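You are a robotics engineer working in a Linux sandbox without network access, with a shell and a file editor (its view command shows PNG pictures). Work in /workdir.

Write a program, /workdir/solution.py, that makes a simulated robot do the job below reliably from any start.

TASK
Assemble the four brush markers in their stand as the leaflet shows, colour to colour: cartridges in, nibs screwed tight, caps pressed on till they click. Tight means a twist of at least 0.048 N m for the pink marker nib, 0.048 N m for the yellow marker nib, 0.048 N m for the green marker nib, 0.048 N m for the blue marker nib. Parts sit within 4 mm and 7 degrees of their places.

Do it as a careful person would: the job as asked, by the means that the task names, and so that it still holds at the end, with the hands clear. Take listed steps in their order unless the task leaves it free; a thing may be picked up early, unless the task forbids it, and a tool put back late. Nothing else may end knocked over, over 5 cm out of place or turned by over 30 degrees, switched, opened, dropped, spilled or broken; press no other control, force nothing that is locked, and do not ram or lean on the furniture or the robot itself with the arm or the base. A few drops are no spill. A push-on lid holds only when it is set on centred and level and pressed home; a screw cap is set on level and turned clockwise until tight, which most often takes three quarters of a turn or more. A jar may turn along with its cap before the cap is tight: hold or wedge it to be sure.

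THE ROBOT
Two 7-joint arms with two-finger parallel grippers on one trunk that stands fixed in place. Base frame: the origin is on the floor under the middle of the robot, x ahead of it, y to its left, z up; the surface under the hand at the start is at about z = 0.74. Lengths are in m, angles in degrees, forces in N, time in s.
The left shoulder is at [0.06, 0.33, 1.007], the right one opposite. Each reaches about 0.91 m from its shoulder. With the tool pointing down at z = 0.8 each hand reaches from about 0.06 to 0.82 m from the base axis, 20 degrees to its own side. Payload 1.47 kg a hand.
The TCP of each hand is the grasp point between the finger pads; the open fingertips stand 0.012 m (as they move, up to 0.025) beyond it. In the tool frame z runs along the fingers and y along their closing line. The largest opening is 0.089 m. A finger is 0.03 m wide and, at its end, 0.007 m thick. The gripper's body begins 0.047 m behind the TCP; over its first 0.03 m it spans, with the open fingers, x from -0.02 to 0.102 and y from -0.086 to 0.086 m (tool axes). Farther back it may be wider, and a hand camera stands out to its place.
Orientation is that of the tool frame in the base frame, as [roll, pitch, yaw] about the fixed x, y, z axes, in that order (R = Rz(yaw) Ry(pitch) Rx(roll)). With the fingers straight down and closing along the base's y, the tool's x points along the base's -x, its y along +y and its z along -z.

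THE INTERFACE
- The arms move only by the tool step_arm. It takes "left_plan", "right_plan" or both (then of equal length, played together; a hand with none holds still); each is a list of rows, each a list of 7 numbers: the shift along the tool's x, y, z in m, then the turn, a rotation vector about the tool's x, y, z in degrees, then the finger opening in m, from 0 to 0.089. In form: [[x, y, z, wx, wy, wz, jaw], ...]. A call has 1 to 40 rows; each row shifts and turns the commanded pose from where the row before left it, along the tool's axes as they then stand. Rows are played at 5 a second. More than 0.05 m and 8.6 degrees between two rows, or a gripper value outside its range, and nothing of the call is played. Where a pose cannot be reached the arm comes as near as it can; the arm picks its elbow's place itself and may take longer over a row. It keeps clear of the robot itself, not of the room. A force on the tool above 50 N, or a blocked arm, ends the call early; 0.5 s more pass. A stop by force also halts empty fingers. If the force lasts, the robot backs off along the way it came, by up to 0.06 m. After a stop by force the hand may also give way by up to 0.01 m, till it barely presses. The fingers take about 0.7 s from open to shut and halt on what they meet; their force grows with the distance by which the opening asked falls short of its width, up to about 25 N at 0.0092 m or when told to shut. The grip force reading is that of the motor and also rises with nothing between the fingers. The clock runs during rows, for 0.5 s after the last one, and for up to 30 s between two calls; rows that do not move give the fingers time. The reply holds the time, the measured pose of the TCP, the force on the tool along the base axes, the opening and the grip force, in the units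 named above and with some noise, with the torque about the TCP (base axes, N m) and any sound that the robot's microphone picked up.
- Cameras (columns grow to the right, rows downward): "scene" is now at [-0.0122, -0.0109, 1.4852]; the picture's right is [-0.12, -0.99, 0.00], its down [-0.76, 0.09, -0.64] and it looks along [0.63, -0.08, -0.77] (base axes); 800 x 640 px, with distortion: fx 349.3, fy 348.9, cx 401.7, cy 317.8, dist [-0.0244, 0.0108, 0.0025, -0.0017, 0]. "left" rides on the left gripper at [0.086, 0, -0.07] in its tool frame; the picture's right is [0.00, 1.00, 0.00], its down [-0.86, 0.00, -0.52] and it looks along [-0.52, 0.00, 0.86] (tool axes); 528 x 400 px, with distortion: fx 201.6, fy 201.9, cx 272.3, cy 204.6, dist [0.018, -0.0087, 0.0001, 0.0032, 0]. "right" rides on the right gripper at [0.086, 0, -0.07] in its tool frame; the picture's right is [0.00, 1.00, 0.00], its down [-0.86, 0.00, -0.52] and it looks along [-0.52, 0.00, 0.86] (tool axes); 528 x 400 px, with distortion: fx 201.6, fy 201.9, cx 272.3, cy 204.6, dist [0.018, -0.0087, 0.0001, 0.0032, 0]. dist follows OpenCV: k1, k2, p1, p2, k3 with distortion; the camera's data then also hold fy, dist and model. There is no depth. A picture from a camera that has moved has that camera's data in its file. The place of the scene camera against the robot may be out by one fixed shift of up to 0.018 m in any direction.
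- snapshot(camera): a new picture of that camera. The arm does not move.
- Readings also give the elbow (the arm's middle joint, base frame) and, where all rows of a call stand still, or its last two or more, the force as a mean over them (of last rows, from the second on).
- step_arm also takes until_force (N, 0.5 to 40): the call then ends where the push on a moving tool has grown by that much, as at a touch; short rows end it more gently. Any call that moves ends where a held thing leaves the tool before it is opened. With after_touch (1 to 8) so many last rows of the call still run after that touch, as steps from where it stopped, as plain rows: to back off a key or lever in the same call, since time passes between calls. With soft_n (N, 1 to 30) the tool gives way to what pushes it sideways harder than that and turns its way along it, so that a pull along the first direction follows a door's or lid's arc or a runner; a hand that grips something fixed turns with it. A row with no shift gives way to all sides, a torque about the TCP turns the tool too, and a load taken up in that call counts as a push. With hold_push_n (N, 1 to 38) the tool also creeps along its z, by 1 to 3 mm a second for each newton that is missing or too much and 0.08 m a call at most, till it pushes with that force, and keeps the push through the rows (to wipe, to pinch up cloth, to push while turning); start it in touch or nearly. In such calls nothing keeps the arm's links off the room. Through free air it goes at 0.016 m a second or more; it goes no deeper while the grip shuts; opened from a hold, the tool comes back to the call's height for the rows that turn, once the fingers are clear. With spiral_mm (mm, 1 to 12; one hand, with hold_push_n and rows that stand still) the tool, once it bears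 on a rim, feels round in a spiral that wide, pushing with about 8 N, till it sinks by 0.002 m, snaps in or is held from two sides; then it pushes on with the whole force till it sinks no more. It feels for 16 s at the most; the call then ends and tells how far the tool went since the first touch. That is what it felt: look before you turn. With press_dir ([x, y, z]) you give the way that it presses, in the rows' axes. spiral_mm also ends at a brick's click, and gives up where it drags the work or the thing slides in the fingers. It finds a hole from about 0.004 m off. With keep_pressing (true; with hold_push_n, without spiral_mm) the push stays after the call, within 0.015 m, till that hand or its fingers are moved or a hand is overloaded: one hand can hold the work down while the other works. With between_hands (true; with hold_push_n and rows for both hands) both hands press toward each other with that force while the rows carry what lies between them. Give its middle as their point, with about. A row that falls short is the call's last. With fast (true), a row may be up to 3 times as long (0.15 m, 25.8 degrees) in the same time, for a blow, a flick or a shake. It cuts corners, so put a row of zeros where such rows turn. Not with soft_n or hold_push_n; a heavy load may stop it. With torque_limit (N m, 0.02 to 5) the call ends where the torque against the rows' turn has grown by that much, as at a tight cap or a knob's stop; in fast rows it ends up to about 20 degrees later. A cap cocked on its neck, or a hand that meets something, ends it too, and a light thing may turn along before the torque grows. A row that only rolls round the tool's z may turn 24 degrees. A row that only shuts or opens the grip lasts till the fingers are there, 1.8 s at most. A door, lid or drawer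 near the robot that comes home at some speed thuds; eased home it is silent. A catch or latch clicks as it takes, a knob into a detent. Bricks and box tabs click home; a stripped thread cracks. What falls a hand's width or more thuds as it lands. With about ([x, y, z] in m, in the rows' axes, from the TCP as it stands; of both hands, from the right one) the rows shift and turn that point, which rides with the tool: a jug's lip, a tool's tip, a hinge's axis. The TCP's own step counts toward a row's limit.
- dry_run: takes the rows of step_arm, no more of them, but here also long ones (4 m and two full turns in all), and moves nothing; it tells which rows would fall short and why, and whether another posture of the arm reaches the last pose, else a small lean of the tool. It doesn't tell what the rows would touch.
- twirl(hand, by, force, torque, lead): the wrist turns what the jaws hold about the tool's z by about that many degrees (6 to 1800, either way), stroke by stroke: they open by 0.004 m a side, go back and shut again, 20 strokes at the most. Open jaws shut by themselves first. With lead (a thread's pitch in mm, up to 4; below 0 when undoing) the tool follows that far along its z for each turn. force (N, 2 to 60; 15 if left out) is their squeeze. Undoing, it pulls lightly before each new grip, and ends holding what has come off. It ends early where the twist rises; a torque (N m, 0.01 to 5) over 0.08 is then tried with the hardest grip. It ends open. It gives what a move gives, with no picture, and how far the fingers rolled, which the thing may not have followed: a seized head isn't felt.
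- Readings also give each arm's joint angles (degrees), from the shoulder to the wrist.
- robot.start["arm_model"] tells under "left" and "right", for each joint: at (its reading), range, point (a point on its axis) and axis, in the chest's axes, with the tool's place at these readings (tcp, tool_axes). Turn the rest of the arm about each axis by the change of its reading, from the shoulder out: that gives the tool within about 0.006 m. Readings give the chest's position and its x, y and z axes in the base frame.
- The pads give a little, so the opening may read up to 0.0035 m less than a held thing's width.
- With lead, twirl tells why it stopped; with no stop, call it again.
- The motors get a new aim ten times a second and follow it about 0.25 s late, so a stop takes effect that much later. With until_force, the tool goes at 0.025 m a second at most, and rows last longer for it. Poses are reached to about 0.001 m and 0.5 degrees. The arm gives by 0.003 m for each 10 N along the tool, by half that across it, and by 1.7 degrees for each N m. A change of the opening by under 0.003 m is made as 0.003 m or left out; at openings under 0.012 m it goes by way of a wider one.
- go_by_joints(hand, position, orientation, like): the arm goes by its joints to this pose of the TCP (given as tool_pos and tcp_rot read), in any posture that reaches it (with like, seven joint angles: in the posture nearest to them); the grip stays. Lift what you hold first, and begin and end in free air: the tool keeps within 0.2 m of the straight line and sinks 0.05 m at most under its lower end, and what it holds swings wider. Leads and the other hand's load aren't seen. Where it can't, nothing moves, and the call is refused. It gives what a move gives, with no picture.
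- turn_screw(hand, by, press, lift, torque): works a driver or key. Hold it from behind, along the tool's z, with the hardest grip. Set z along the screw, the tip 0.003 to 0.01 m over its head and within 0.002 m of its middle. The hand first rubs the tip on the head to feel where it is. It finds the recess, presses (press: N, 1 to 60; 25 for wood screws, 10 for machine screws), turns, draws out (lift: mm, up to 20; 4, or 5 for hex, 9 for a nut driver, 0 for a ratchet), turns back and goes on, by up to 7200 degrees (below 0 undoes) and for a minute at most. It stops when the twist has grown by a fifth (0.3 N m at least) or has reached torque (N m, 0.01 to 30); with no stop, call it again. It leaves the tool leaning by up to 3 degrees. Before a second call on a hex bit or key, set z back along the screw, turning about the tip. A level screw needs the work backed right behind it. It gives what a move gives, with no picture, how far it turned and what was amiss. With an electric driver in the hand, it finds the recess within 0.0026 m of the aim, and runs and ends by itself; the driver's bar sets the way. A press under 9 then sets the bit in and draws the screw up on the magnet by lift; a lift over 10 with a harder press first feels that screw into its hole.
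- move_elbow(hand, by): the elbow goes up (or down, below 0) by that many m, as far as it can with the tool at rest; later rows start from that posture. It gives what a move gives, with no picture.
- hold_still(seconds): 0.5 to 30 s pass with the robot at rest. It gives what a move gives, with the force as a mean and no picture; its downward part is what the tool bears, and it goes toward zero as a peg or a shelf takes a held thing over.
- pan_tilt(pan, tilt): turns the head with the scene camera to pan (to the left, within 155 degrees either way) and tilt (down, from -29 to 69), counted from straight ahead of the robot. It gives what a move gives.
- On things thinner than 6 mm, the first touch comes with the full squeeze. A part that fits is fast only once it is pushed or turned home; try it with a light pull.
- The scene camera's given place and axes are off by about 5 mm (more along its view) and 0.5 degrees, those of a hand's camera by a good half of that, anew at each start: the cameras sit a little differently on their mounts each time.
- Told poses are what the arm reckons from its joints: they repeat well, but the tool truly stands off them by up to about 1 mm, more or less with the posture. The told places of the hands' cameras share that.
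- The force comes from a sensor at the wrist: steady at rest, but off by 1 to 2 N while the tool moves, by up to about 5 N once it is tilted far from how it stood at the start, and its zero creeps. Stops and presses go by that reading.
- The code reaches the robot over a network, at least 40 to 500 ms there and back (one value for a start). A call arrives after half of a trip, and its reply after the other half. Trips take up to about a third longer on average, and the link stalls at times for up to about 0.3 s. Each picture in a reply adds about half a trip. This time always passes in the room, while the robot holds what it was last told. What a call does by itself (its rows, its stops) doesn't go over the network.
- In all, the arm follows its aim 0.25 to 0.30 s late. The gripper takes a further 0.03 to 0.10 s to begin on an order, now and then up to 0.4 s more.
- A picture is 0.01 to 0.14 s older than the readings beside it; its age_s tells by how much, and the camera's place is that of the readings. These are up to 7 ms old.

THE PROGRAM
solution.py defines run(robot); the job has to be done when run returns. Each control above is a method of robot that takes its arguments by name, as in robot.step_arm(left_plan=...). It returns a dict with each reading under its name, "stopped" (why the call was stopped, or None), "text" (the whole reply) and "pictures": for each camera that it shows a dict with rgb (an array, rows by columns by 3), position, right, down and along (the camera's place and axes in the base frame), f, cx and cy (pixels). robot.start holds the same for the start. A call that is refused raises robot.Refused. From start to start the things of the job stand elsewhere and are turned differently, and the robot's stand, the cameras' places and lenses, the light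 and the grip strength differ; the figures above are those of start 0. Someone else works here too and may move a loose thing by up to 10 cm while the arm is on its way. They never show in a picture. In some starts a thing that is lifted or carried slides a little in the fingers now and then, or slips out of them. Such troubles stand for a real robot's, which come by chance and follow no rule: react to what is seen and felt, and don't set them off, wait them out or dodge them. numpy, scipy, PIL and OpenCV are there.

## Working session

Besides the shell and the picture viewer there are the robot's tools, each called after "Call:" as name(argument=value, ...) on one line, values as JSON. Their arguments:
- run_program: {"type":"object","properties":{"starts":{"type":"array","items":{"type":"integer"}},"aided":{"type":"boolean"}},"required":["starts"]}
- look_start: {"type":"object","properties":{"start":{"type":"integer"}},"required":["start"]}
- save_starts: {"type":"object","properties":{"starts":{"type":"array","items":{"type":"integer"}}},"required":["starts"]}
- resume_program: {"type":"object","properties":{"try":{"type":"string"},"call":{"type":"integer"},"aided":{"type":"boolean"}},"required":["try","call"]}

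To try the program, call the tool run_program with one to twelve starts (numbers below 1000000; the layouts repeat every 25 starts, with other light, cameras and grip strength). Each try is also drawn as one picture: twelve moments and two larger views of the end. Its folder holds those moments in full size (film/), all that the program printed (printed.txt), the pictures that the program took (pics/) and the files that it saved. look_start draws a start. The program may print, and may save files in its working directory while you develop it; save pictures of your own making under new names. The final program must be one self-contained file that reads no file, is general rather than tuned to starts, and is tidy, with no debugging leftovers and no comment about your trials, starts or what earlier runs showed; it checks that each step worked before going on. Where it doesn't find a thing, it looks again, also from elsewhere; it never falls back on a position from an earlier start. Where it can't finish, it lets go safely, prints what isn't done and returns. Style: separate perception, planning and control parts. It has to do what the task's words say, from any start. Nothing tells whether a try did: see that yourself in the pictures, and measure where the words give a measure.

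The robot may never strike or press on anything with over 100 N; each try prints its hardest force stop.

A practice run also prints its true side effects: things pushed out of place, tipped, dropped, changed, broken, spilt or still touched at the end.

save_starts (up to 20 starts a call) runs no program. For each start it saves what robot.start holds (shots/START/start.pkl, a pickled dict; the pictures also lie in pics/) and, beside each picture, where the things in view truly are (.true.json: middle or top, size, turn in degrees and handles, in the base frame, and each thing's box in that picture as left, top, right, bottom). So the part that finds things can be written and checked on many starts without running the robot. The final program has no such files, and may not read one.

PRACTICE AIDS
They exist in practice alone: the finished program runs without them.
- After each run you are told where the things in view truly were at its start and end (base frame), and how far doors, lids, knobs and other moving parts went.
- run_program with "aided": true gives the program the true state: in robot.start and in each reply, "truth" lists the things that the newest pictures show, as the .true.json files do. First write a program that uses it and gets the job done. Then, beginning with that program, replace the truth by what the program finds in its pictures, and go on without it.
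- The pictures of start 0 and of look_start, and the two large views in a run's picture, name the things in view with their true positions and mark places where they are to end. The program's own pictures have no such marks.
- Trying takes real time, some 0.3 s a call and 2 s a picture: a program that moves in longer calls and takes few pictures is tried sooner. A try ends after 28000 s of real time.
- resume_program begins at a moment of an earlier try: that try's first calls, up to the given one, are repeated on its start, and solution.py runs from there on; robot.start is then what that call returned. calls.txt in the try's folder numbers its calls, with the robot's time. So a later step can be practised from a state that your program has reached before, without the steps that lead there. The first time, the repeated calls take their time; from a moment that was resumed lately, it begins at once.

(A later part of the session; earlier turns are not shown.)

```bash
cd /workdir && wc -l src/*.py && cat src/10_model.py && cat dev/sub.py dev/build.py
```

```text
   397 src/10_model.py
   717 src/20_perception.py
   474 src/30_planning.py
   186 src/40_control.py
   460 src/50_job.py
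  2234 total
"""Assemble four brush markers in their stand: barrels, cartridges, nibs, caps.

The file has four parts: the shapes of the things and of the hand, perception,
planning and control. Lengths are in metres and angles in degrees; a pose is a
4 x 4 matrix in the base frame.
"""
import collections
import contextlib
import functools
import itertools
from dataclasses import dataclass, field, replace

import cv2
import numpy as np
from scipy import ndimage
from scipy.spatial.transform import Rotation

# =============================================================================
# Geometry and shapes
# =============================================================================

MM = 0.001
UP = np.array([0.0, 0.0, 1.0])
HANDS = ("left", "right")
COLOURS = ("pink", "yellow", "green", "blue")

TABLE_Z = 0.74
STAND_SIZE = np.array([260, 96, 38]) * MM
STAND_TOP = TABLE_Z + STAND_SIZE[2]
HOLE_DEPTH = 26 * MM
HOLE_FLOOR = STAND_TOP - HOLE_DEPTH
HOLE_RADIUS = 10.25 * MM
HOLES = np.array([(x, 8, 0) for x in (-96, -32, 32, 96)]) * MM
LABELS = HOLES - np.array([0, 40.5, 0]) * MM
BOARD_SIZE = np.array([300, 260]) * MM
SOCKET_BOARD_TOP, STUD_BOARD_TOP = TABLE_Z + 20 * MM, TABLE_Z + 9 * MM
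STUDS = np.array([(x, y, 0) for x in (-60, 55) for y in (-90, -30, 30, 90)]) * MM
STUD_RADIUS, STUD_HEIGHT = 5.5 * MM, 7 * MM
LEAFLET_WIDTH, LEAFLET_SLANT, LEAFLET_LEAN = 0.42, 0.31, 23.0


class Setback(Exception):
    """A step did not work out; the job may try it again."""


class Slide(Setback):
    """A part has moved in the fingers and has to be taken anew."""


def unit(v):
    v = np.asarray(v, float)
    return v / np.linalg.norm(v, axis=-1, keepdims=True)


def dot(a, b):
    return np.sum(a * b, axis=-1)


def heading(azimuth):
    a = np.radians(azimuth)
    return np.stack([np.cos(a), np.sin(a), np.zeros_like(a)], axis=-1)


def azimuth_of(v):
    return np.degrees(np.arctan2(v[..., 1], v[..., 0]))


def angle_between(a, b):
    return np.degrees(np.arccos(np.clip(dot(unit(a), unit(b)), -1, 1)))


def turn(vector):
    """Rotation matrix of a rotation vector."""
    return Rotation.from_rotvec(vector, degrees=True).as_matrix()


def frame(z, x):
    """Axes with the given z, and with x as near to the given one as can be."""
    z, x = np.broadcast_arrays(unit(z), np.asarray(x, float))
    x = unit(x - z * dot(x, z)[..., None])
    return np.stack([x, np.cross(z, x), z], axis=-1)


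def leaning(azimuth, tilt):
    """Tool axes with the fingers tilted from straight down toward an azimuth, camera uppermost."""
    out, t = heading(azimuth), np.radians(tilt)[..., None]
    return frame(out * np.sin(t) - UP * np.cos(t), out * np.cos(t) + UP * np.sin(t))


def make_pose(position, axes=np.eye(3)):
    position, axes = np.asarray(position, float), np.asarray(axes, float)
    pose = np.zeros(np.broadcast_shapes(position.shape[:-1], axes.shape[:-2]) + (4, 4))
    pose[..., :3, :3], pose[..., :3, 3], pose[..., 3, 3] = axes, position, 1
    return pose


def shifted(pose, vector):
    return make_pose(pose[..., :3, 3] + vector, pose[..., :3, :3])


def transform(pose, points):
    """Points (n, 3) given in the frame of one pose or of many, in the outer frame."""
    return points @ np.swapaxes(pose[..., :3, :3], -1, -2) + pose[..., None, :3, 3]


class Box:
    def __init__(self, pose, size):
        self.pose, self.half = pose, np.asarray(size, float) / 2
        self.centre, self.bound = pose[:3, 3], np.linalg.norm(self.half)

    @classmethod
    def between(cls, low, high):
        low, high = np.asarray(low, float), np.asarray(high, float)
        return cls(make_pose((low + high) / 2), np.abs(high - low))

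    def placed(self, pose):
        return Box(pose @ self.pose, 2 * self.half)

    def distance(self, points):
        out = np.abs((points - self.centre) @ self.pose[:3, :3]) - self.half
        return np.linalg.norm(np.maximum(out, 0), axis=-1) + np.minimum(out.max(axis=-1), 0)

    def skin(self, spacing):
        """Points on the faces, no farther apart than the spacing."""
        ticks = [np.linspace(-1, 1, int(np.ceil(2 * h / spacing)) + 1) for h in self.half]
        grid = np.array(list(itertools.product(*ticks)))
        return transform(self.pose, grid[np.abs(grid).max(axis=1) == 1] * self.half)


class Rod:
    def __init__(self, start, end, radius):
        self.centre, self.axis = (start + end) / 2, unit(end - start)
        self.half, self.radius = np.linalg.norm(end - start) / 2, radius
        self.bound = np.hypot(self.half, radius)

    def distance(self, points):
        v = points - self.centre
        along = v @ self.axis
        across = np.sqrt(np.maximum(dot(v, v) - along ** 2, 0)) - self.radius
        along = np.abs(along) - self.half
        outside = np.hypot(np.maximum(along, 0), np.maximum(across, 0))
        return outside + np.minimum(np.maximum(along, across), 0)


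class Ball:
    def __init__(self, centre, radius):
        self.centre, self.bound = centre, radius

    def distance(self, points):
        return np.linalg.norm(points - self.centre, axis=-1) - self.bound


@dataclass(frozen=True, eq=False)
class Kind:
    """A solid of revolution. Stations count along its axis from its foot, the end that goes in first."""
    name: str
    sections: np.ndarray    # rows of (first station, last station, first radius, last radius)
    bands: np.ndarray       # rows of the stations between which it is not of its own colour
    handles: int = 1        # by how many of its sections, counted from the foot, the fingers can take it

    @property
    def length(self):
        return self.sections[-1, 1]

    @property
    def radius(self):
        return self.sections[0, 2]

    @property
    def shank(self):
        """The length of its first section."""
        return self.sections[0, 1]

    def radius_at(self, stations):
        return np.interp(stations, self.sections[:, :2].ravel(), self.sections[:, 2:].ravel())

    def is_coloured(self, stations, margin=0.0):
        stations = np.asarray(stations)[..., None]
        return np.all((stations < self.bands[:, 0] - margin) | (stations > self.bands[:, 1] + margin), axis=-1)

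    def topped(self, upper, station):
        """What shows of it with another part's foot at a station: a thin part goes into it, a wide one over it."""
        cut = station if upper.radius >= self.radius else self.length
        sections = [(s0, min(s1, cut), r0, r1) for s0, s1, r0, r1 in self.sections if s0 < cut]
        sections += [(max(s0 + station, cut), s1 + station, r0, r1) for s0, s1, r0, r1 in upper.sections]
        bands = [band for band in self.bands if band[0] < cut] + [band for band in upper.bands + station if band[0] > cut]
        return Kind("marker", np.array(sections), np.array(bands))


def define_kind(name, sections, bands, handles=1):
    return Kind(name, np.array(sections) * MM, np.array(bands) * MM, handles)


BARREL = define_kind("barrel", [(0, 75, 9.75, 9.75), (75, 83, 7.5, 7.5)], bands=[(53, 73)])
CARTRIDGE = define_kind("cartridge", [(0, 62, 5.25, 5.25)], bands=[(1.5, 8), (54, 60.5)])
NIB = define_kind("nib", [(0, 26, 9.75, 9.75), (26, 34, 6.75, 6.75), (34, 41, 6.75, 3.5),
                          (41, 47, 3.3, 3.2), (47, 59, 3.2, 0.5)], bands=[(40.5, 44.5)], handles=2)
CAP = define_kind("cap", [(0, 43, 9.9, 9.25)], bands=[(2.5, 6)])
KINDS = (BARREL, CARTRIDGE, NIB, CAP)


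@dataclass(frozen=True, eq=False)
class Step:
    """A step of the leaflet. Heights count from the floor of the stand's hole to the foot of the part."""
    name: str
    kind: Kind              # the part that it adds or works on
    shape: Kind             # the marker after the step
    mouth: float = 0.0      # above this the part can touch nothing
    narrows: float = 0.0    # from here down it has to be centred
    inside: float = 0.0     # below this it has passed every rim
    end: float = 0.0        # here the fingers let it go


def define_steps():
    filled = BARREL.topped(CARTRIDGE, 36 * MM)
    tight = filled.topped(NIB, 76 * MM)
    capped = tight.topped(CAP, 102 * MM)
    return (Step("barrel in the stand", BARREL, BARREL, 26 * MM, 26 * MM, 16 * MM, 0.0),
            Step("cartridge in", CARTRIDGE, filled, 83 * MM, 83 * MM, 66 * MM, 52 * MM),
            Step("nib set on", NIB, filled.topped(NIB, 81.5 * MM), 98 * MM, 86 * MM, 86 * MM, 81.5 * MM),
            Step("nib screwed tight", NIB, tight, end=76 * MM),
            Step("cap set on", CAP, capped, 135 * MM, 110 * MM, 106 * MM, 102 * MM),
            Step("cap pressed home", CAP, capped, end=102 * MM))


STEPS = SET_BARREL, SET_CARTRIDGE, SET_NIB, TIGHTEN, SET_CAP, PRESS_CAP = define_steps()


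@dataclass(frozen=True, eq=False)
class Part:
    kind: Kind
    colour: str
    foot: np.ndarray
    axis: np.ndarray
    handle: int = 0     # the section by which the fingers take it

    def __str__(self):
        return f"{self.colour} {self.kind.name}"

    def at(self, stations):
        return self.foot + np.multiply.outer(stations, self.axis)

    @property
    def middle(self):
        return self.at(self.kind.length / 2)

    @property
    def width(self):
        """The opening of the fingers that hold it."""
        return 2 * self.kind.sections[self.handle, 2]

    @property
    def tilt(self):
        return angle_between(self.axis, UP)

    @property
    def lowest(self):
        sink = self.kind.sections[:, 2:].ravel() * np.sqrt(max(0.0, 1 - self.axis[2] ** 2))
        return (self.at(self.kind.sections[:, :2].ravel())[:, 2] - sink).min()

    @property
    def is_lying(self):
        return 45 < self.tilt < 135

    def moved(self, vector):
        return replace(self, foot=self.foot + vector)

    def placed(self, pose):
        return replace(self, foot=pose[:3, :3] @ self.foot + pose[:3, 3], axis=pose[:3, :3] @ self.axis)

    def solids(self):
        return [Rod(self.at(s0), self.at(s1), max(r0, r1)) for s0, s1, r0, r1 in self.kind.sections]


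@dataclass(eq=False)
class Stand:
    """The stand. Its x runs along the row of holes and its y from the labels to the holes."""
    pose: np.ndarray    # of the middle of its top face
    order: tuple        # the colours of the labels along x

    def hole(self, colour):
        return transform(self.pose, HOLES)[self.order.index(colour)]

    def solid(self):
        return slab(STAND_SIZE).placed(self.pose)


@dataclass(eq=False)
class Board:
    """A board on which parts are laid out: a thick one with sockets or a thin one with studs."""
    pose: np.ndarray    # of the middle of its top face
    studded: bool

    @property
    def size(self):
        return np.array([*BOARD_SIZE, self.pose[2, 3] - TABLE_Z])

    def solid(self):
        return slab(self.size).placed(self.pose)

    def studs(self):
        feet = transform(self.pose, STUDS) if self.studded else []
        return [Rod(foot, foot + STUD_HEIGHT * UP, STUD_RADIUS) for foot in feet]


def slab(size):
    """A box that hangs under the origin."""
    return Box(make_pose(-UP * size[2] / 2), size)


@dataclass(eq=False)
class Spot:
    """A patch of a part's colour that has not been made out yet."""
    colour: str
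    place: np.ndarray
    solids: list


@dataclass(eq=False)
class World:
    """What is known of the table."""
    stand: Stand = None
    leaflet: Box = None
    boards: list = field(default_factory=list)
    loose: dict = field(default_factory=dict)       # parts by (kind, colour)
    spots: list = field(default_factory=list)
    last_seen: dict = field(default_factory=dict)   # their places, kept when all else is looked at anew
    progress: dict = field(default_factory=lambda: dict.fromkeys(COLOURS, 0))   # steps done for each colour

    def note(self, part):
        self.loose[part.kind, part.colour] = part
        self.last_seen[part.kind, part.colour] = part.middle

    def marker(self, colour, steps=None):
        """The marker as it would stand upright in its hole after so many steps."""
        steps = self.progress[colour] if steps is None else steps
        return Part(STEPS[steps - 1].shape, colour, self.stand.hole(colour) - UP * HOLE_DEPTH, UP)

    def markers(self):
        return [self.marker(colour) for colour in COLOURS if self.progress[colour]]

    def loose_kinds(self, colour):
        built_in = {step.kind for step in STEPS[:self.progress[colour]]}
        return [kind for kind in KINDS if kind not in built_in]

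    def ground(self):
        """What parts may lie on. Until the stand is found, all that may be on the table counts as ground."""
        top = TABLE_Z if self.stand else TABLE_Z + 0.12
        table = Box.between([-0.3, -1.2, TABLE_Z - 0.1], [1.5, 1.2, top])
        return [table] + [thing.solid() for thing in (self.stand, *self.boards) if thing]

    def level_at(self, points):
        """The height of the highest ground under any of the points."""
        low = np.atleast_2d(points) * [1, 1, 0] + UP * (TABLE_Z - MM / 10)
        return max([TABLE_Z] + [box.centre[2] + box.half[2] for box in self.ground() if box.distance(low).min() < MM])

    def has_sockets_at(self, point):
        return abs(self.level_at(point) - SOCKET_BOARD_TOP) < MM

    def things(self):
        """The solids of all that stands or lies on the ground."""
        solids = [solid for part in (*self.loose.values(), *self.markers()) for solid in part.solids()]
        solids += [solid for spot in self.spots for solid in spot.solids]
        solids += [stud for board in self.boards for stud in board.studs()]
        return solids + ([self.leaflet] if self.leaflet else [])


# The hand, in the tool frame.
JAW_OPEN = 0.089
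PAD_HALF_WIDTH = 15.2 * MM
PAD_LENGTH = 39 * MM
CAMERA_POSE = make_pose([0.086, 0, -0.07], frame([-0.517, 0, 0.856], [0, 1, 0]))


def fingertip(jaw):
    """How far the fingertips stand beyond the TCP; they swing on 55 mm links."""
    return (55 * np.sqrt(1 - (jaw / 0.110 - 0.149) ** 2) - 30.8) * MM


def finger_boxes(jaw):
    """Per finger: its tip, its pad and the linkage behind, which widens in steps."""
    tip = fingertip(jaw) / MM
    steps = [(15.2, 0, 7, tip, tip - 19), (15.2, 0, 8.5, tip - 19, tip - 39), (17, 2, 26, tip - 39, tip - 50),
             (18, 4, 36, tip - 50, tip - 58), (19, 4, 44, tip - 58, -95)]
    return [[Box.between(np.array([-x, side * (jaw / MM / 2 + y0), z0]) * MM,
                         np.array([x, side * (jaw / MM / 2 + y1), z1]) * MM) for side in (-1, 1)]
            for x, y0, y1, z0, z1 in steps]


PALM = Box.between(np.array([-22, -52, -47]) * MM, np.array([34, 52, -100]) * MM)
MOTOR = Box.between(np.array([-39, -52, -100]) * MM, np.array([39, 52, -150]) * MM)
CAMERA_BODY = Box.between(np.array([72, -14, -62]) * MM, np.array([103, 14, -95]) * MM)
CAMERA_STALK = Box.between(np.array([34, -8, -85]) * MM, np.array([80, 8, -120]) * MM)


def hand_boxes(jaw):
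    return [box for pair in finger_boxes(jaw) for box in pair] + [PALM, MOTOR, CAMERA_BODY, CAMERA_STALK]
def sub(p,*pairs):
    p='/workdir/src/'+{'m':'10_model.py','v':'20_perception.py','p':'30_planning.py','c':'40_control.py','j':'50_job.py','r':'../dev/rec.py'}[p]
    s=open(p).read()
    for a,b in zip(pairs[::2],pairs[1::2]):
        assert s.count(a)==1,(p,a,s.count(a))
        s=s.replace(a,b)
    open(p,'w').write(s)
def between(p,a,b,new):
    p='/workdir/src/'+{'m':'10_model.py','v':'20_perception.py','p':'30_planning.py','c':'40_control.py','j':'50_job.py','r':'../dev/rec.py'}[p]
    s=open(p).read(); assert s.count(a)==1,(a,s.count(a)); i=s.index(a); k=s.index(b,i+1) if b else len(s)
    open(p,'w').write(s[:i]+new+s[k:])
import sys,glob
src='\n\n'.join(open(f).read() for f in sorted(glob.glob('/workdir/src/*.py')))
open('/workdir/dev/sol.py','w').write(src)
for h in sys.argv[1:]: src+='\n\n'+open(h).read()
open('/workdir/solution.py','w').write(src)
compile(src,'solution.py','exec')
```

```bash
cd /workdir && cat src/40_control.py
```

```text
# =============================================================================
# Control
# =============================================================================

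TOUCH = 3.0                 # newtons that count as having met something
LEG = 40                    # degrees of a joint in one call; the robot does not take longer ways straight
SIDE_STIFFNESS = 6700.0     # newtons per metre by which the arm gives across the tool


class Rig:
    """The robot with its latest readings."""

    def __init__(self, robot):
        self.robot, self.readings = robot, robot.start
        self.clicks = 0     # how many the microphone has picked up

    def call(self, control, **arguments):
        try:
            self.readings = getattr(self.robot, control)(**arguments)
        except self.robot.Refused as refusal:
            raise Setback(f"{control} was refused: {refusal}") from refusal
        sounds = self.readings["text"].partition("heard")[2]
        self.clicks += "snap" in sounds or "click" in sounds
        return self.readings

    def picture(self, camera):
        return self.robot.snapshot(camera=camera)["pictures"][camera]


class Arm:
    """Moves of one arm and its hand, and the pictures of its camera."""

    def __init__(self, rig, hand):
        self.rig, self.hand = rig, hand
        self.chain = Chain(rig.robot.start, hand)
        self.jaw = JAW_OPEN
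        self.load = None    # the loose part in the fingers, in the tool frame
        self.parked = False
        self.refused = []   # postures to which the robot would not go
        self.mount = self.gains = None

    def reading(self, name):
        return np.array(self.rig.readings[f"{self.hand}_{name}"])

    @property
    def pose(self):
        axes = Rotation.from_euler("xyz", self.reading("tcp_rot"), degrees=True).as_matrix()
        return make_pose(self.reading("tool_pos"), axes)

    @property
    def posture(self):
        return self.reading("joint angles")

    @property
    def width(self):
        return float(self.reading("width"))

    def twist(self, point):
        """The torque on the hand about the upright line through a point."""
        return (self.reading("ft_torque") + np.cross(self.pose[:3, 3] - point, self.reading("ft_force")))[2]

    # --- Moves

    def checked(self, reply, may_stop):
        """Whether a move was stopped. A lost load, or a stop that wasn't asked for, is a setback."""
        if self.load and self.width < self.load.width / 2:
            lost, self.load = self.load, None
            raise Setback(f"the {lost} slipped out of the fingers")
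        if reply["stopped"] and not may_stop:
            raise Setback(f"the {self.hand} arm was stopped: {reply['stopped']}")
        return bool(reply["stopped"])

    def follow(self, poses, rest=0, **options):
        """Go through poses, one a row, and rest for some rows; tells whether a limit in the options ended it."""
        steps = np.linalg.inv([self.pose, *poses][:-1]) @ poses if len(poses) else []
        rows = [[*step[:3, 3], *Rotation.from_matrix(step[:3, :3]).as_rotvec(degrees=True)] for step in steps]
        plan = [[float(x) for x in (*row, self.jaw)] for row in rows + [[0] * 6] * rest]
        for first in range(0, len(plan), 40):
            reply = self.rig.call("step_arm", **{f"{self.hand}_plan": plan[first:first + 40]}, **options)
            if self.checked(reply, "until_force" in options or "torque_limit" in options):
                return True
        return False

    def move_to(self, pose, speed=0.15, rest=0, **options):
        """Go straight to a pose. What the last move fell short by is made up for."""
        now = self.pose
        shift = pose[:3, 3] - now[:3, 3]
        rotation = Rotation.from_matrix(pose[:3, :3] @ now[:3, :3].T).as_rotvec(degrees=True)
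        count = int(max(np.linalg.norm(shift) / (speed / 5), np.linalg.norm(rotation) / 7)) + 1
        shares = np.arange(1, count + 1)[:, None] / count
        return self.follow(make_pose(now[:3, 3] + shares * shift, turn(shares * rotation) @ now[:3, :3]), rest, **options)

    def rest(self):
        self.follow([], rest=2)

    def set_jaw(self, jaw):
        self.jaw = jaw
        self.follow([], rest=1)

    def rise_to(self, height, speed=0.12):
        pose = self.pose
        if pose[2, 3] < height:
            self.move_to(shifted(pose, UP * (height - pose[2, 3])), speed)

    def sink(self, pose, stops=(), force=TOUCH):
        """Come down to a pose, halting at some heights above it to get back on line; tells whether it met something."""
        for height in (*stops, 0.0):
            goal, free = shifted(pose, UP * height), self.reading("ft_force")[2]
            if goal[2, 3] < self.pose[2, 3] + MM and self.move_to(goal, speed=0.025, until_force=force):
                stopped_at = self.pose[2, 3]
                if (self.move_to(goal, speed=0.01, until_force=force) or self.pose[2, 3] > stopped_at
                        or self.reading("ft_force")[2] - free > force / 2):
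                    return True
        if np.linalg.norm(self.pose[:3, 3] - pose[:3, 3]) > 4 * MM:
            raise Setback(f"the {self.hand} arm does not reach its aim")
        return False

    def go_to_posture(self, goal):
        """Go straight by the joints, in short legs."""
        start, self.parked = self.posture, False
        count = int(np.abs(goal - start).max() / LEG) + 1
        for share in np.arange(1, count + 1) / count:
            self.go_by_joints(start + share * (goal - start))

    def go_by_joints(self, goal, splits=2):
        """One leg, or two halves of it where the robot will not do it at once.

        Asked for a posture with the wrist under the tool, the robot swings into another one; such a leg goes by rows.
        """
        tools, points, _ = self.chain.forward(np.linspace(self.posture, goal, 11)[1:])
        if points[-1, 4, 2] < tools[-1, 2, 3] - 15 * MM:
            self.follow(tools, fast=True)
            return
        angles = Rotation.from_matrix(tools[-1, :3, :3]).as_euler("xyz", degrees=True)
        try:
            reply = self.rig.call("go_by_joints", hand=self.hand, position=tools[-1, :3, 3].tolist(),
                                  orientation=angles.tolist(), like=goal.tolist())
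        except Setback:
            if not splits:
                raise
            self.go_by_joints((self.posture + goal) / 2, splits - 1)
            self.go_by_joints(goal, splits - 1)
        else:
            self.checked(reply, may_stop=False)

    # --- The fingers

    def grip(self, width):
        """Shut the fingers on something round, and give way to it if they came down off its middle."""
        self.rest()
        free = self.reading("ft_force")
        self.set_jaw(0.0)
        for _ in range(3):
            self.rest()
            closing = self.pose[:3, 1]
            push = (self.reading("ft_force") - free) @ closing
            if abs(push) < 1.5:
                break
            self.move_to(shifted(self.pose, closing * np.clip(push / SIDE_STIFFNESS, -2 * MM, 2 * MM)))
        if abs(self.width - width) > 3 * MM:
            raise Setback(f"the fingers shut to {self.width / MM:.0f} mm on a part of {width / MM:.0f} mm")

    def let_go(self):
        self.load = None
        self.set_jaw(min(JAW_OPEN, self.width + RELEASE_GAP))

    # --- The camera

    def picture(self):
        """A picture taken at rest, with the pose of the tool."""
        self.rest()
        return self.rig.picture(self.hand), self.pose

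    def view(self, picture, tool):
        """A picture's view of the room, without the hand and its load."""
        view = hand_view(picture, tool, self.mount, self.gains, self.width)
        if self.load:
            view.clear[part_mask(view, self.load.placed(tool), 3)] = 0
        return view

    def check_load(self, pictures):
        """Make sure that the load still lies in the fingers as it was taken."""
        slid = measure_slide([View(picture, self.mount, self.gains) for picture, _ in pictures], self.load)
        if slid:
            self.load = slid
            raise Slide(f"the {slid} has slid in the fingers")
```

```bash
cd /workdir && cat src/50_job.py
```

```text
# =============================================================================
# The job
# =============================================================================

TRIES = 6                   # for each step of each marker
SNUG = 0.06                 # N m: a little over what the task asks
TIGHT = 0.14                # N m: the nib is at the end of its thread, which bears much more
THREAD_PITCH = 2 * MM
THREAD_TURN = 1070          # from a nib that is set on to one that is tight
CLEAR_HEIGHT = 0.93         # of a TCP that is above all on the table
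SEARCH_RING = np.vstack([circle(1.3 * MM, count=6), circle(2.6 * MM, count=10)])


class Job:
    def __init__(self, robot):
        self.rig = Rig(robot)
        self.arms = [Arm(self.rig, hand) for hand in HANDS]
        self.world = World()
        self.scene_shift = np.zeros(3)      # what the head's camera is out by
        self.failed_picks = []
        self.turned = dict.fromkeys(COLOURS, 0.0)   # how far each nib has been screwed on
        self.clicked = set()                        # the colours of the caps that were heard to go home

    # --- Getting about

    def other(self, arm):
        return self.arms[1 - self.arms.index(arm)]

    def planner(self, arm):
        other = self.other(arm)
        return Planner(arm.chain, arm.posture, self.world, other.chain.solids(other.posture, other.width),
                       self.failed_picks, arm.refused)

    def travel(self, arm, reach):
        route = reach and self.planner(arm).route(reach.above, arm.width, arm.load)
        if not route:
            raise Setback(f"no free way for the {arm.hand} arm")
        arm.refused.append(reach.above)
        for posture in route:
            arm.go_to_posture(posture)
        arm.refused.pop()

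    def park(self, arm):
        if not arm.parked:
            self.travel(arm, self.planner(arm).park(np.sign(arm.chain.shoulder[1])))
            arm.parked = True

    def arms_for(self, place):
        """The arms, first the one nearer to a place, each with the other one out of its way."""
        for arm in sorted(self.arms, key=lambda arm: np.linalg.norm(place - arm.chain.shoulder) + 0.05 * arm.parked):
            self.park(self.other(arm))
            yield arm

    # --- Looking

    def take_pictures(self, arm, reach):
        if arm.jaw < JAW_OPEN:
            arm.set_jaw(JAW_OPEN)
        self.travel(arm, reach)
        first = arm.picture()
        arm.move_to(shifted(reach.pose, reach.pose[:3, 1] * BASELINE))
        return [first, arm.picture()]

    def look(self, place, distance, slant, azimuth=None, side=0):
        """Two views of a place by whichever empty hand gets there, from its shoulder's side unless told otherwise."""
        for arm in self.arms_for(place):
            facing = azimuth_of(place - arm.chain.shoulder) if azimuth is None else azimuth
            reach = not arm.load and self.planner(arm).look(place, distance, slant, facing + side)
            if reach:
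                return [arm.view(*picture) for picture in self.take_pictures(arm, reach)]
        raise Setback("no hand can look there")

    def calibrate(self, arm):
        """Find how a hand's camera sits and what the light is like, while it looks at the stand."""
        self.park(self.other(arm))
        place = self.world.stand.pose[:3, 3]
        for slant in (5, 20, 35):
            reach = self.planner(arm).look(place, 0.2, slant, azimuth_of(place - arm.chain.shoulder))
            pictures = self.take_pictures(arm, reach)
            arm.gains = white_balance(pictures[0][0])
            arm.mount = find_camera_mount([picture for picture, _ in pictures], arm.width)
            if arm.mount is not None:
                stand = measure_stand([arm.view(*picture) for picture in pictures], self.world.stand)
                if stand:
                    return stand
        arm.mount = None
        raise Setback(f"the {arm.hand} hand's camera does not show the fingers and the stand")

    def scene_view(self, picture):
        return View(picture, shifted(camera_pose(picture), self.scene_shift), white_balance(picture))

    def survey(self):
        """Take in the whole table with the head's camera, with both arms out of the way."""
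        for arm in self.arms:
            self.park(arm)
        for pan, tilt in ((0, 50), (-20, 42), (20, 58)):
            self.rig.call("pan_tilt", pan=pan, tilt=tilt)
            picture = self.rig.picture("scene")
            if note_scene(self.scene_view(picture), self.world):
                break
        else:
            raise Setback("the stand is not in sight")
        new_arms = [arm for arm in self.arms[::-1] if arm.mount is None]
        if new_arms:
            seen = self.world.stand
            for arm in new_arms:
                self.world.stand = measured = self.calibrate(arm)
            self.scene_shift += (measured.pose - seen.pose)[:3, 3] * [1, 1, 0]
            note_scene(self.scene_view(picture), self.world)
            self.world.stand = measured

    def inspect(self):
        """Look at the stand from the front, and correct what is known of it and of its markers."""
        world, unseen = self.world, list(COLOURS)
        for side in (0, 25, -25):
            views = self.look(world.stand.pose[:3, 3] + UP * 0.055, 0.2, 50, azimuth_of(world.stand.pose[:3, 1]), side)
            world.stand = measure_stand(views, world.stand) or world.stand
            counts = {colour: steps_seen(views, world, colour) for colour in unseen}
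            unseen = [colour for colour in unseen if counts[colour] is None]
            for colour, seen in counts.items():
                done = world.progress[colour]
                if seen is not None and seen > done and STEPS[seen - 1] is TIGHTEN:
                    seen -= 1       # tightness has to be felt
                if seen not in (None, min(done, STEPS.index(PRESS_CAP))):
                    print(f"The {colour} marker looks {seen} steps done, not {done}.")
                    world.progress[colour] = seen
            if not unseen:
                return
        print(f"Not made out in the stand: {', '.join(unseen)}.")

    def look_for(self, kind, colour, place, standing, side):
        """The part, seen from close by and from a good side, if it is near the place."""
        for _ in range(3):
            target = place * [1, 1, 0] + UP * (self.world.level_at(place) + (40 * MM if standing else 10 * MM))
            views = self.look(target, *((0.21, 38) if standing else (0.18, 5)), side=side)
            part = next((p for p in note_parts(views, place, self.world) if p.kind is kind and p.colour == colour), None)
            if part is None or (np.linalg.norm((part.middle - place)[:2]) < 40 * MM and (standing or part.is_lying)):
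                break
            place, standing = part.middle, not part.is_lying
        return part

    def look_round(self):
        """Wide looks from above at the stand and the boards, which also show what the stand hides from the head."""
        world = self.world
        for thing in (world.stand, *world.boards):
            with contextlib.suppress(Setback):
                for view in self.look(thing.pose[:3, 3] + [0.04, 0, 0], 0.27, 0):
                    world.spots += find_spots(view, world)

    def locate(self, kind, colour):
        """Look for a part where it is likely to be; then look round, and again from other sides."""
        for side in (0, 50, -50):
            visited = []
            while places := [(place, standing) for place, standing in likely_places(self.world, kind, colour)
                             if all(np.linalg.norm((place - other)[:2]) > 40 * MM for other in visited)]:
                visited.append(places[0][0])
                part = self.look_for(kind, colour, *places[0], side)
                if part:
                    return part
            if side == 0:
                self.look_round()
        raise Setback(f"the {colour} {kind.name} was not found")

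    # --- Handling parts

    def come_round(self, arm, reach, part, sunk):
        """Bring the open fingers round a part, after a last look at it from just above."""
        arm.set_jaw(reach.jaw)
        self.travel(arm, reach)
        top = part.at(np.array([0, part.kind.length]))[:, 2].max() + part.kind.radius * part.is_lying
        hover = shifted(reach.pose, UP * min(reach.rise, top + 30 * MM - reach.pose[2, 3]))
        if arm.sink(hover):
            raise Setback(f"the fingers met something above the {part}")
        seen = measure_again(arm.view(*arm.picture()), part, sunk)
        if seen is None:
            raise Setback(f"the {part} is no longer where it was")
        pose = holding(reach.load, seen, reach.pose[:3, 1])
        if arm.sink(pose, stops=[hover[2, 3] - pose[2, 3] - 6 * MM, 8 * MM]):
            if arm.pose[2, 3] - pose[2, 3] > 2 * MM:
                raise Setback(f"the fingers met something beside the {part}")
            arm.rise_to(arm.pose[2, 3] + MM)
        return seen

    def pick(self, arm, reach, part):
        self.failed_picks.append(reach.pose)
        part = self.come_round(arm, reach, part, sunk_length(part.kind, part.axis))
        arm.grip(reach.load.width)
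        arm.load = between_pads(replace(part, handle=reach.load.handle), arm.pose)
        del self.world.loose[part.kind, part.colour]
        arm.rise_to(arm.pose[2, 3] + 20 * MM, speed=0.04)
        arm.rise_to(reach.pose[2, 3] + reach.rise)
        self.failed_picks.pop()

    def lay_down(self, arm):
        reach = self.planner(arm).laying(arm.load)
        self.travel(arm, reach)
        arm.sink(shifted(reach.pose, -3 * MM * UP), stops=[20 * MM])
        part = arm.load.placed(arm.pose)
        arm.let_go()
        self.world.note(replace(part, handle=0))
        arm.rise_to(reach.pose[2, 3] + reach.rise)

    def make_handy(self, part):
        """Lay a part that can't be taken to its place, or else one that is in its way, somewhere better."""
        points = part.at(np.linspace(0, part.kind.length, 7))[None]
        near = [(clearance(other.solids(), points)[0], other) for other in self.world.loose.values() if other is not part]
        for moved in [part] + [other for gap, other in sorted(near, key=lambda pair: pair[0]) if gap < 30 * MM]:
            for arm in self.arms_for(moved.middle):
                reach = self.planner(arm).clearing(moved)
                if reach:
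                    self.pick(arm, reach, moved)
                    return self.lay_down(arm)
        raise Setback(f"there is no way to take the {part}")

    def fetch(self, step, colour):
        """Take the part for a step so that it can be put in its place; gives the arm that has it."""
        for _ in range(4):
            part = self.locate(step.kind, colour)
            for arm in self.arms_for(part.middle):
                reach = self.planner(arm).fetching(part, step)
                if reach:
                    self.pick(arm, reach, part)
                    return arm
            self.make_handy(part)
        raise Setback(f"there is no way to bring the {colour} {step.kind.name} to its place")

    # --- The steps

    def take_aim(self, arm, step):
        """Carry the load over its place and look at that from both sides; gives the reach and the point to aim at."""
        self.park(self.other(arm))
        reach = self.planner(arm).placing(arm.load, step)
        self.travel(arm, reach)
        above, pictures = shifted(reach.pose, UP * reach.rise), []
        for pose in lookouts(above):
            arm.move_to(pose)
            pictures.append(arm.picture())
        arm.check_load(pictures)
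        aim = measure_aim([arm.view(*picture) for picture in pictures], self.world, step, arm.load.colour)
        if aim is None:
            raise Setback(f"the place for the {arm.load} is not as expected")
        return reach, aim

    def put_in(self, arm, step):
        """Lower the load into its place; where it stops on a rim, feel round for the opening."""
        reach, aim = self.take_aim(arm, step)
        clicks = self.rig.clicks

        def pose_at(height, offset=0.0):
            foot = aim * [1, 1, 0] + UP * (HOLE_FLOOR + height) + offset
            return holding(arm.load, replace(arm.load, foot=foot, axis=UP), reach.pose[:3, 1])

        def foot_height():
            return arm.load.placed(arm.pose).foot[2] - HOLE_FLOOR

        arm.move_to(pose_at(step.end + reach.rise))
        arm.sink(pose_at(step.mouth + 8 * MM))
        deepest = step.end - (0.0 if step is SET_CARTRIDGE else 9 * MM)
        stops = sorted({step.mouth + 2 * MM, step.narrows + 5 * MM, step.narrows + 2 * MM}, reverse=True)
        for offset in (np.zeros(3), *SEARCH_RING):
            touched = arm.sink(pose_at(deepest, offset), [height - deepest for height in stops], force=4.0)
            if step is SET_CAP and self.rig.clicks > clicks:
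                return reach
            if not touched and step is not SET_CARTRIDGE:
                raise Setback(f"the {arm.load} meets nothing at its place")
            if foot_height() < step.inside:
                return reach
            stops = [foot_height() + 2.5 * MM, foot_height() + 1.5 * MM]
            arm.move_to(pose_at(stops[0], offset))
        raise Setback(f"the {arm.load} does not go in")

    def add_part(self, step, colour):
        arm = self.fetch(step, colour)
        clicks = self.rig.clicks
        try:
            reach = self.put_in(arm, step)
        except Setback as setback:
            if not arm.load or isinstance(setback, Slide):
                raise
            print(f"Looking again, as {setback}.")
            arm.rise_to(CLEAR_HEIGHT)
            self.survey()
            self.inspect()
            reach = self.put_in(arm, step)
        arm.load = None
        if step is SET_NIB:
            self.turned[colour] = 0.0
        elif step is SET_CAP:
            self.press(arm, colour, clicks, (10, 14))
        arm.let_go()
        arm.rise_to(reach.pose[2, 3] + reach.rise)

    def press(self, arm, colour, clicks, forces):
        """Press a cap down, harder each time, until there are more clicks than there were."""
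        for force in forces:
            if self.rig.clicks == clicks:
                arm.move_to(shifted(arm.pose, -12 * MM * UP), speed=0.005, until_force=force)
        if self.rig.clicks > clicks:
            self.clicked.add(colour)
        else:
            self.clicked.discard(colour)

    def press_home(self, colour):
        """Press a cap that has not clicked yet from above, with the shut fingertips."""
        marker = self.world.marker(colour)
        for arm in () if colour in self.clicked else self.arms_for(marker.foot):
            reach = self.planner(arm).pressing(marker)
            if reach:
                arm.set_jaw(reach.jaw)
                self.travel(arm, reach)
                clicks = self.rig.clicks
                if arm.sink(shifted(reach.pose, -6 * MM * UP), stops=[18 * MM]):
                    self.press(arm, colour, clicks, (12, 22, 32))
                arm.rise_to(reach.pose[2, 3] + reach.rise)
                break
        if colour not in self.clicked:
            raise Setback(f"the {colour} cap does not click")

    def tighten(self, colour):
        """One hand holds the barrel while the other screws the nib on, stroke by stroke."""
        marker = self.world.marker(colour)
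        nib = Part(NIB, colour, marker.at(SET_NIB.end), UP)
        turner = min(self.arms, key=lambda arm: np.linalg.norm(nib.foot - arm.chain.shoulder))
        holder = self.other(turner)
        self.park(turner)
        hold = self.planner(holder).steadying(marker)
        if hold is None:
            raise Setback(f"there is no way to hold the {marker}")
        self.come_round(holder, hold, marker, HOLE_DEPTH)
        holder.grip(marker.width)
        reach = self.planner(turner).screwing(nib)
        if reach is None:
            raise Setback(f"there is no way to turn the {nib}")
        self.screw(turner, reach, nib)
        turner.rise_to(reach.pose[2, 3] + reach.rise)
        holder.let_go()
        self.park(turner)
        holder.rise_to(hold.pose[2, 3] + hold.rise)

    def screw(self, arm, reach, nib):
        def arc(first, last, per_row):
            """Poses round the nib that follow it down as far as it has been screwed."""
            angles = np.linspace(first, last, int(np.ceil(abs(last - first) / per_row)) + 1)[1:]
            sunk = min(self.turned[nib.colour], THREAD_TURN) / 360 * THREAD_PITCH
            return np.array([shifted(turned_about(pose, nib.foot, angle), -UP * sunk) for angle in angles])

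        def angle_now():
            return (azimuth_of(arm.pose[:3, 1]) - azimuth_of(pose[:3, 1]) + 180) % 360 - 180

        stroke, pictures = reach.stroke, []
        pose = shifted(reach.pose, UP * reach.rise)
        arm.set_jaw(reach.jaw)
        self.travel(arm, reach)
        for first, last in ((0, -stroke), (-stroke, stroke)):
            arm.follow(arc(first, last, 20), fast=True)
            pictures.append(arm.picture())
        nib = measure_nib([arm.view(*picture) for picture in pictures], nib)
        if nib is None:
            raise Setback("the nib is not on its barrel")
        pose = holding(reach.load, nib, pose[:3, 1])
        if arm.sink(arc(0, stroke, stroke)[-1], stops=[30 * MM, 8 * MM]):
            raise Setback(f"the fingers met something beside the {nib}")
        for _ in range(int(1.8 * THREAD_TURN / (2 * stroke)) + 1):
            slack = arm.twist(nib.foot)
            arm.set_jaw(0.0)
            if abs(arm.width - nib.width) > 3 * MM:
                raise Setback(f"the fingers do not hold the {nib}")
            poses = arc(stroke, -stroke, 8 if self.turned[nib.colour] + 2 * stroke < 0.9 * THREAD_TURN else 5)
            lead = np.linspace(0, 2 * stroke / 360 * THREAD_PITCH, len(poses))
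            tight = (arm.follow(shifted(poses, -np.outer(lead, UP)), torque_limit=SNUG)
                     and self.turn_home(arm, nib, slack, room=angle_now() + stroke))
            self.turned[nib.colour] += stroke - angle_now()
            twist = arm.twist(nib.foot)
            arm.set_jaw(reach.jaw)
            if tight and twist - arm.twist(nib.foot) > SNUG:
                return
            arm.follow(arc(angle_now(), stroke + 0.1, 20), fast=True)
        raise Setback(f"the {nib} does not get tight")

    @staticmethod
    def turn_home(arm, nib, slack, room):
        """Turn on in small steps, within so many degrees, while the nib drags; tells whether it came to its end."""
        twists = []
        for _ in range(int(room / 2)):
            arm.follow([turned_about(arm.pose, nib.foot, -2)])
            twists.append(arm.twist(nib.foot) - slack)
            if twists[-1] > TIGHT or (len(twists) >= 14 and min(twists[-12:]) > SNUG):
                return True
            if len(twists) >= 4 and max(twists[-2:]) < SNUG / 2:
                break
        return False

    # --- The whole

    def withdraw(self):
        """Get both hands up and empty: a part that one of them carries is laid down."""
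        for arm in sorted(self.arms, key=lambda arm: -arm.pose[2, 3]):
            if arm.jaw == 0 and not arm.load:
                arm.let_go()
            arm.rise_to(CLEAR_HEIGHT)
            if not arm.load:
                self.park(arm)
        for arm in self.arms:
            if arm.load:
                self.lay_down(arm)

    def next_task(self, failures):
        """The earliest step that is still to do, for the marker at which it has failed least; or None."""
        tasks = [(STEPS[done], colour) for colour, done in self.world.progress.items() if done < len(STEPS)]
        tasks = [task for task in tasks if failures[task] < TRIES]
        return min(tasks, key=lambda task: (STEPS.index(task[0]), failures[task]), default=None)

    def work(self, step, colour):
        if step is TIGHTEN:
            self.tighten(colour)
        elif step is PRESS_CAP:
            self.press_home(colour)
        else:
            self.add_part(step, colour)

    def do(self):
        failures, unsure, mishaps = collections.Counter(), True, 0
        while mishaps < TRIES and (task := self.next_task(failures)):
            step, colour = task
            try:
                if unsure:
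                    mishaps += 1
                    self.withdraw()
                    self.survey()
                    if any(failures.values()):
                        self.inspect()
                    unsure, mishaps = False, 0
                    continue
                failures[task] += 1
                self.work(step, colour)
                self.world.progress[colour] += 1
                following = self.next_task(failures)
                if not following or following[0] is not step:
                    self.inspect()
            except Setback as setback:
                print(f"Setback at '{step.name}', {colour}: {setback}.")
                unsure = True

    def wind_up(self):
        """Leave the hands empty and clear, and tell what is not done."""
        for move in (self.withdraw, *(functools.partial(self.park, arm) for arm in self.arms)):
            try:
                move()
            except Setback as setback:
                print(f"While clearing the hands: {setback}.")
        left = [f"{colour}: {step.name}" for colour, done in self.world.progress.items() for step in STEPS[done:]]
        print("Not done: " + "; ".join(left) if left else "All four markers are assembled.")


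def run(robot):
    job = Job(robot)
    try:
        job.do()
    finally:
        job.wind_up()
```

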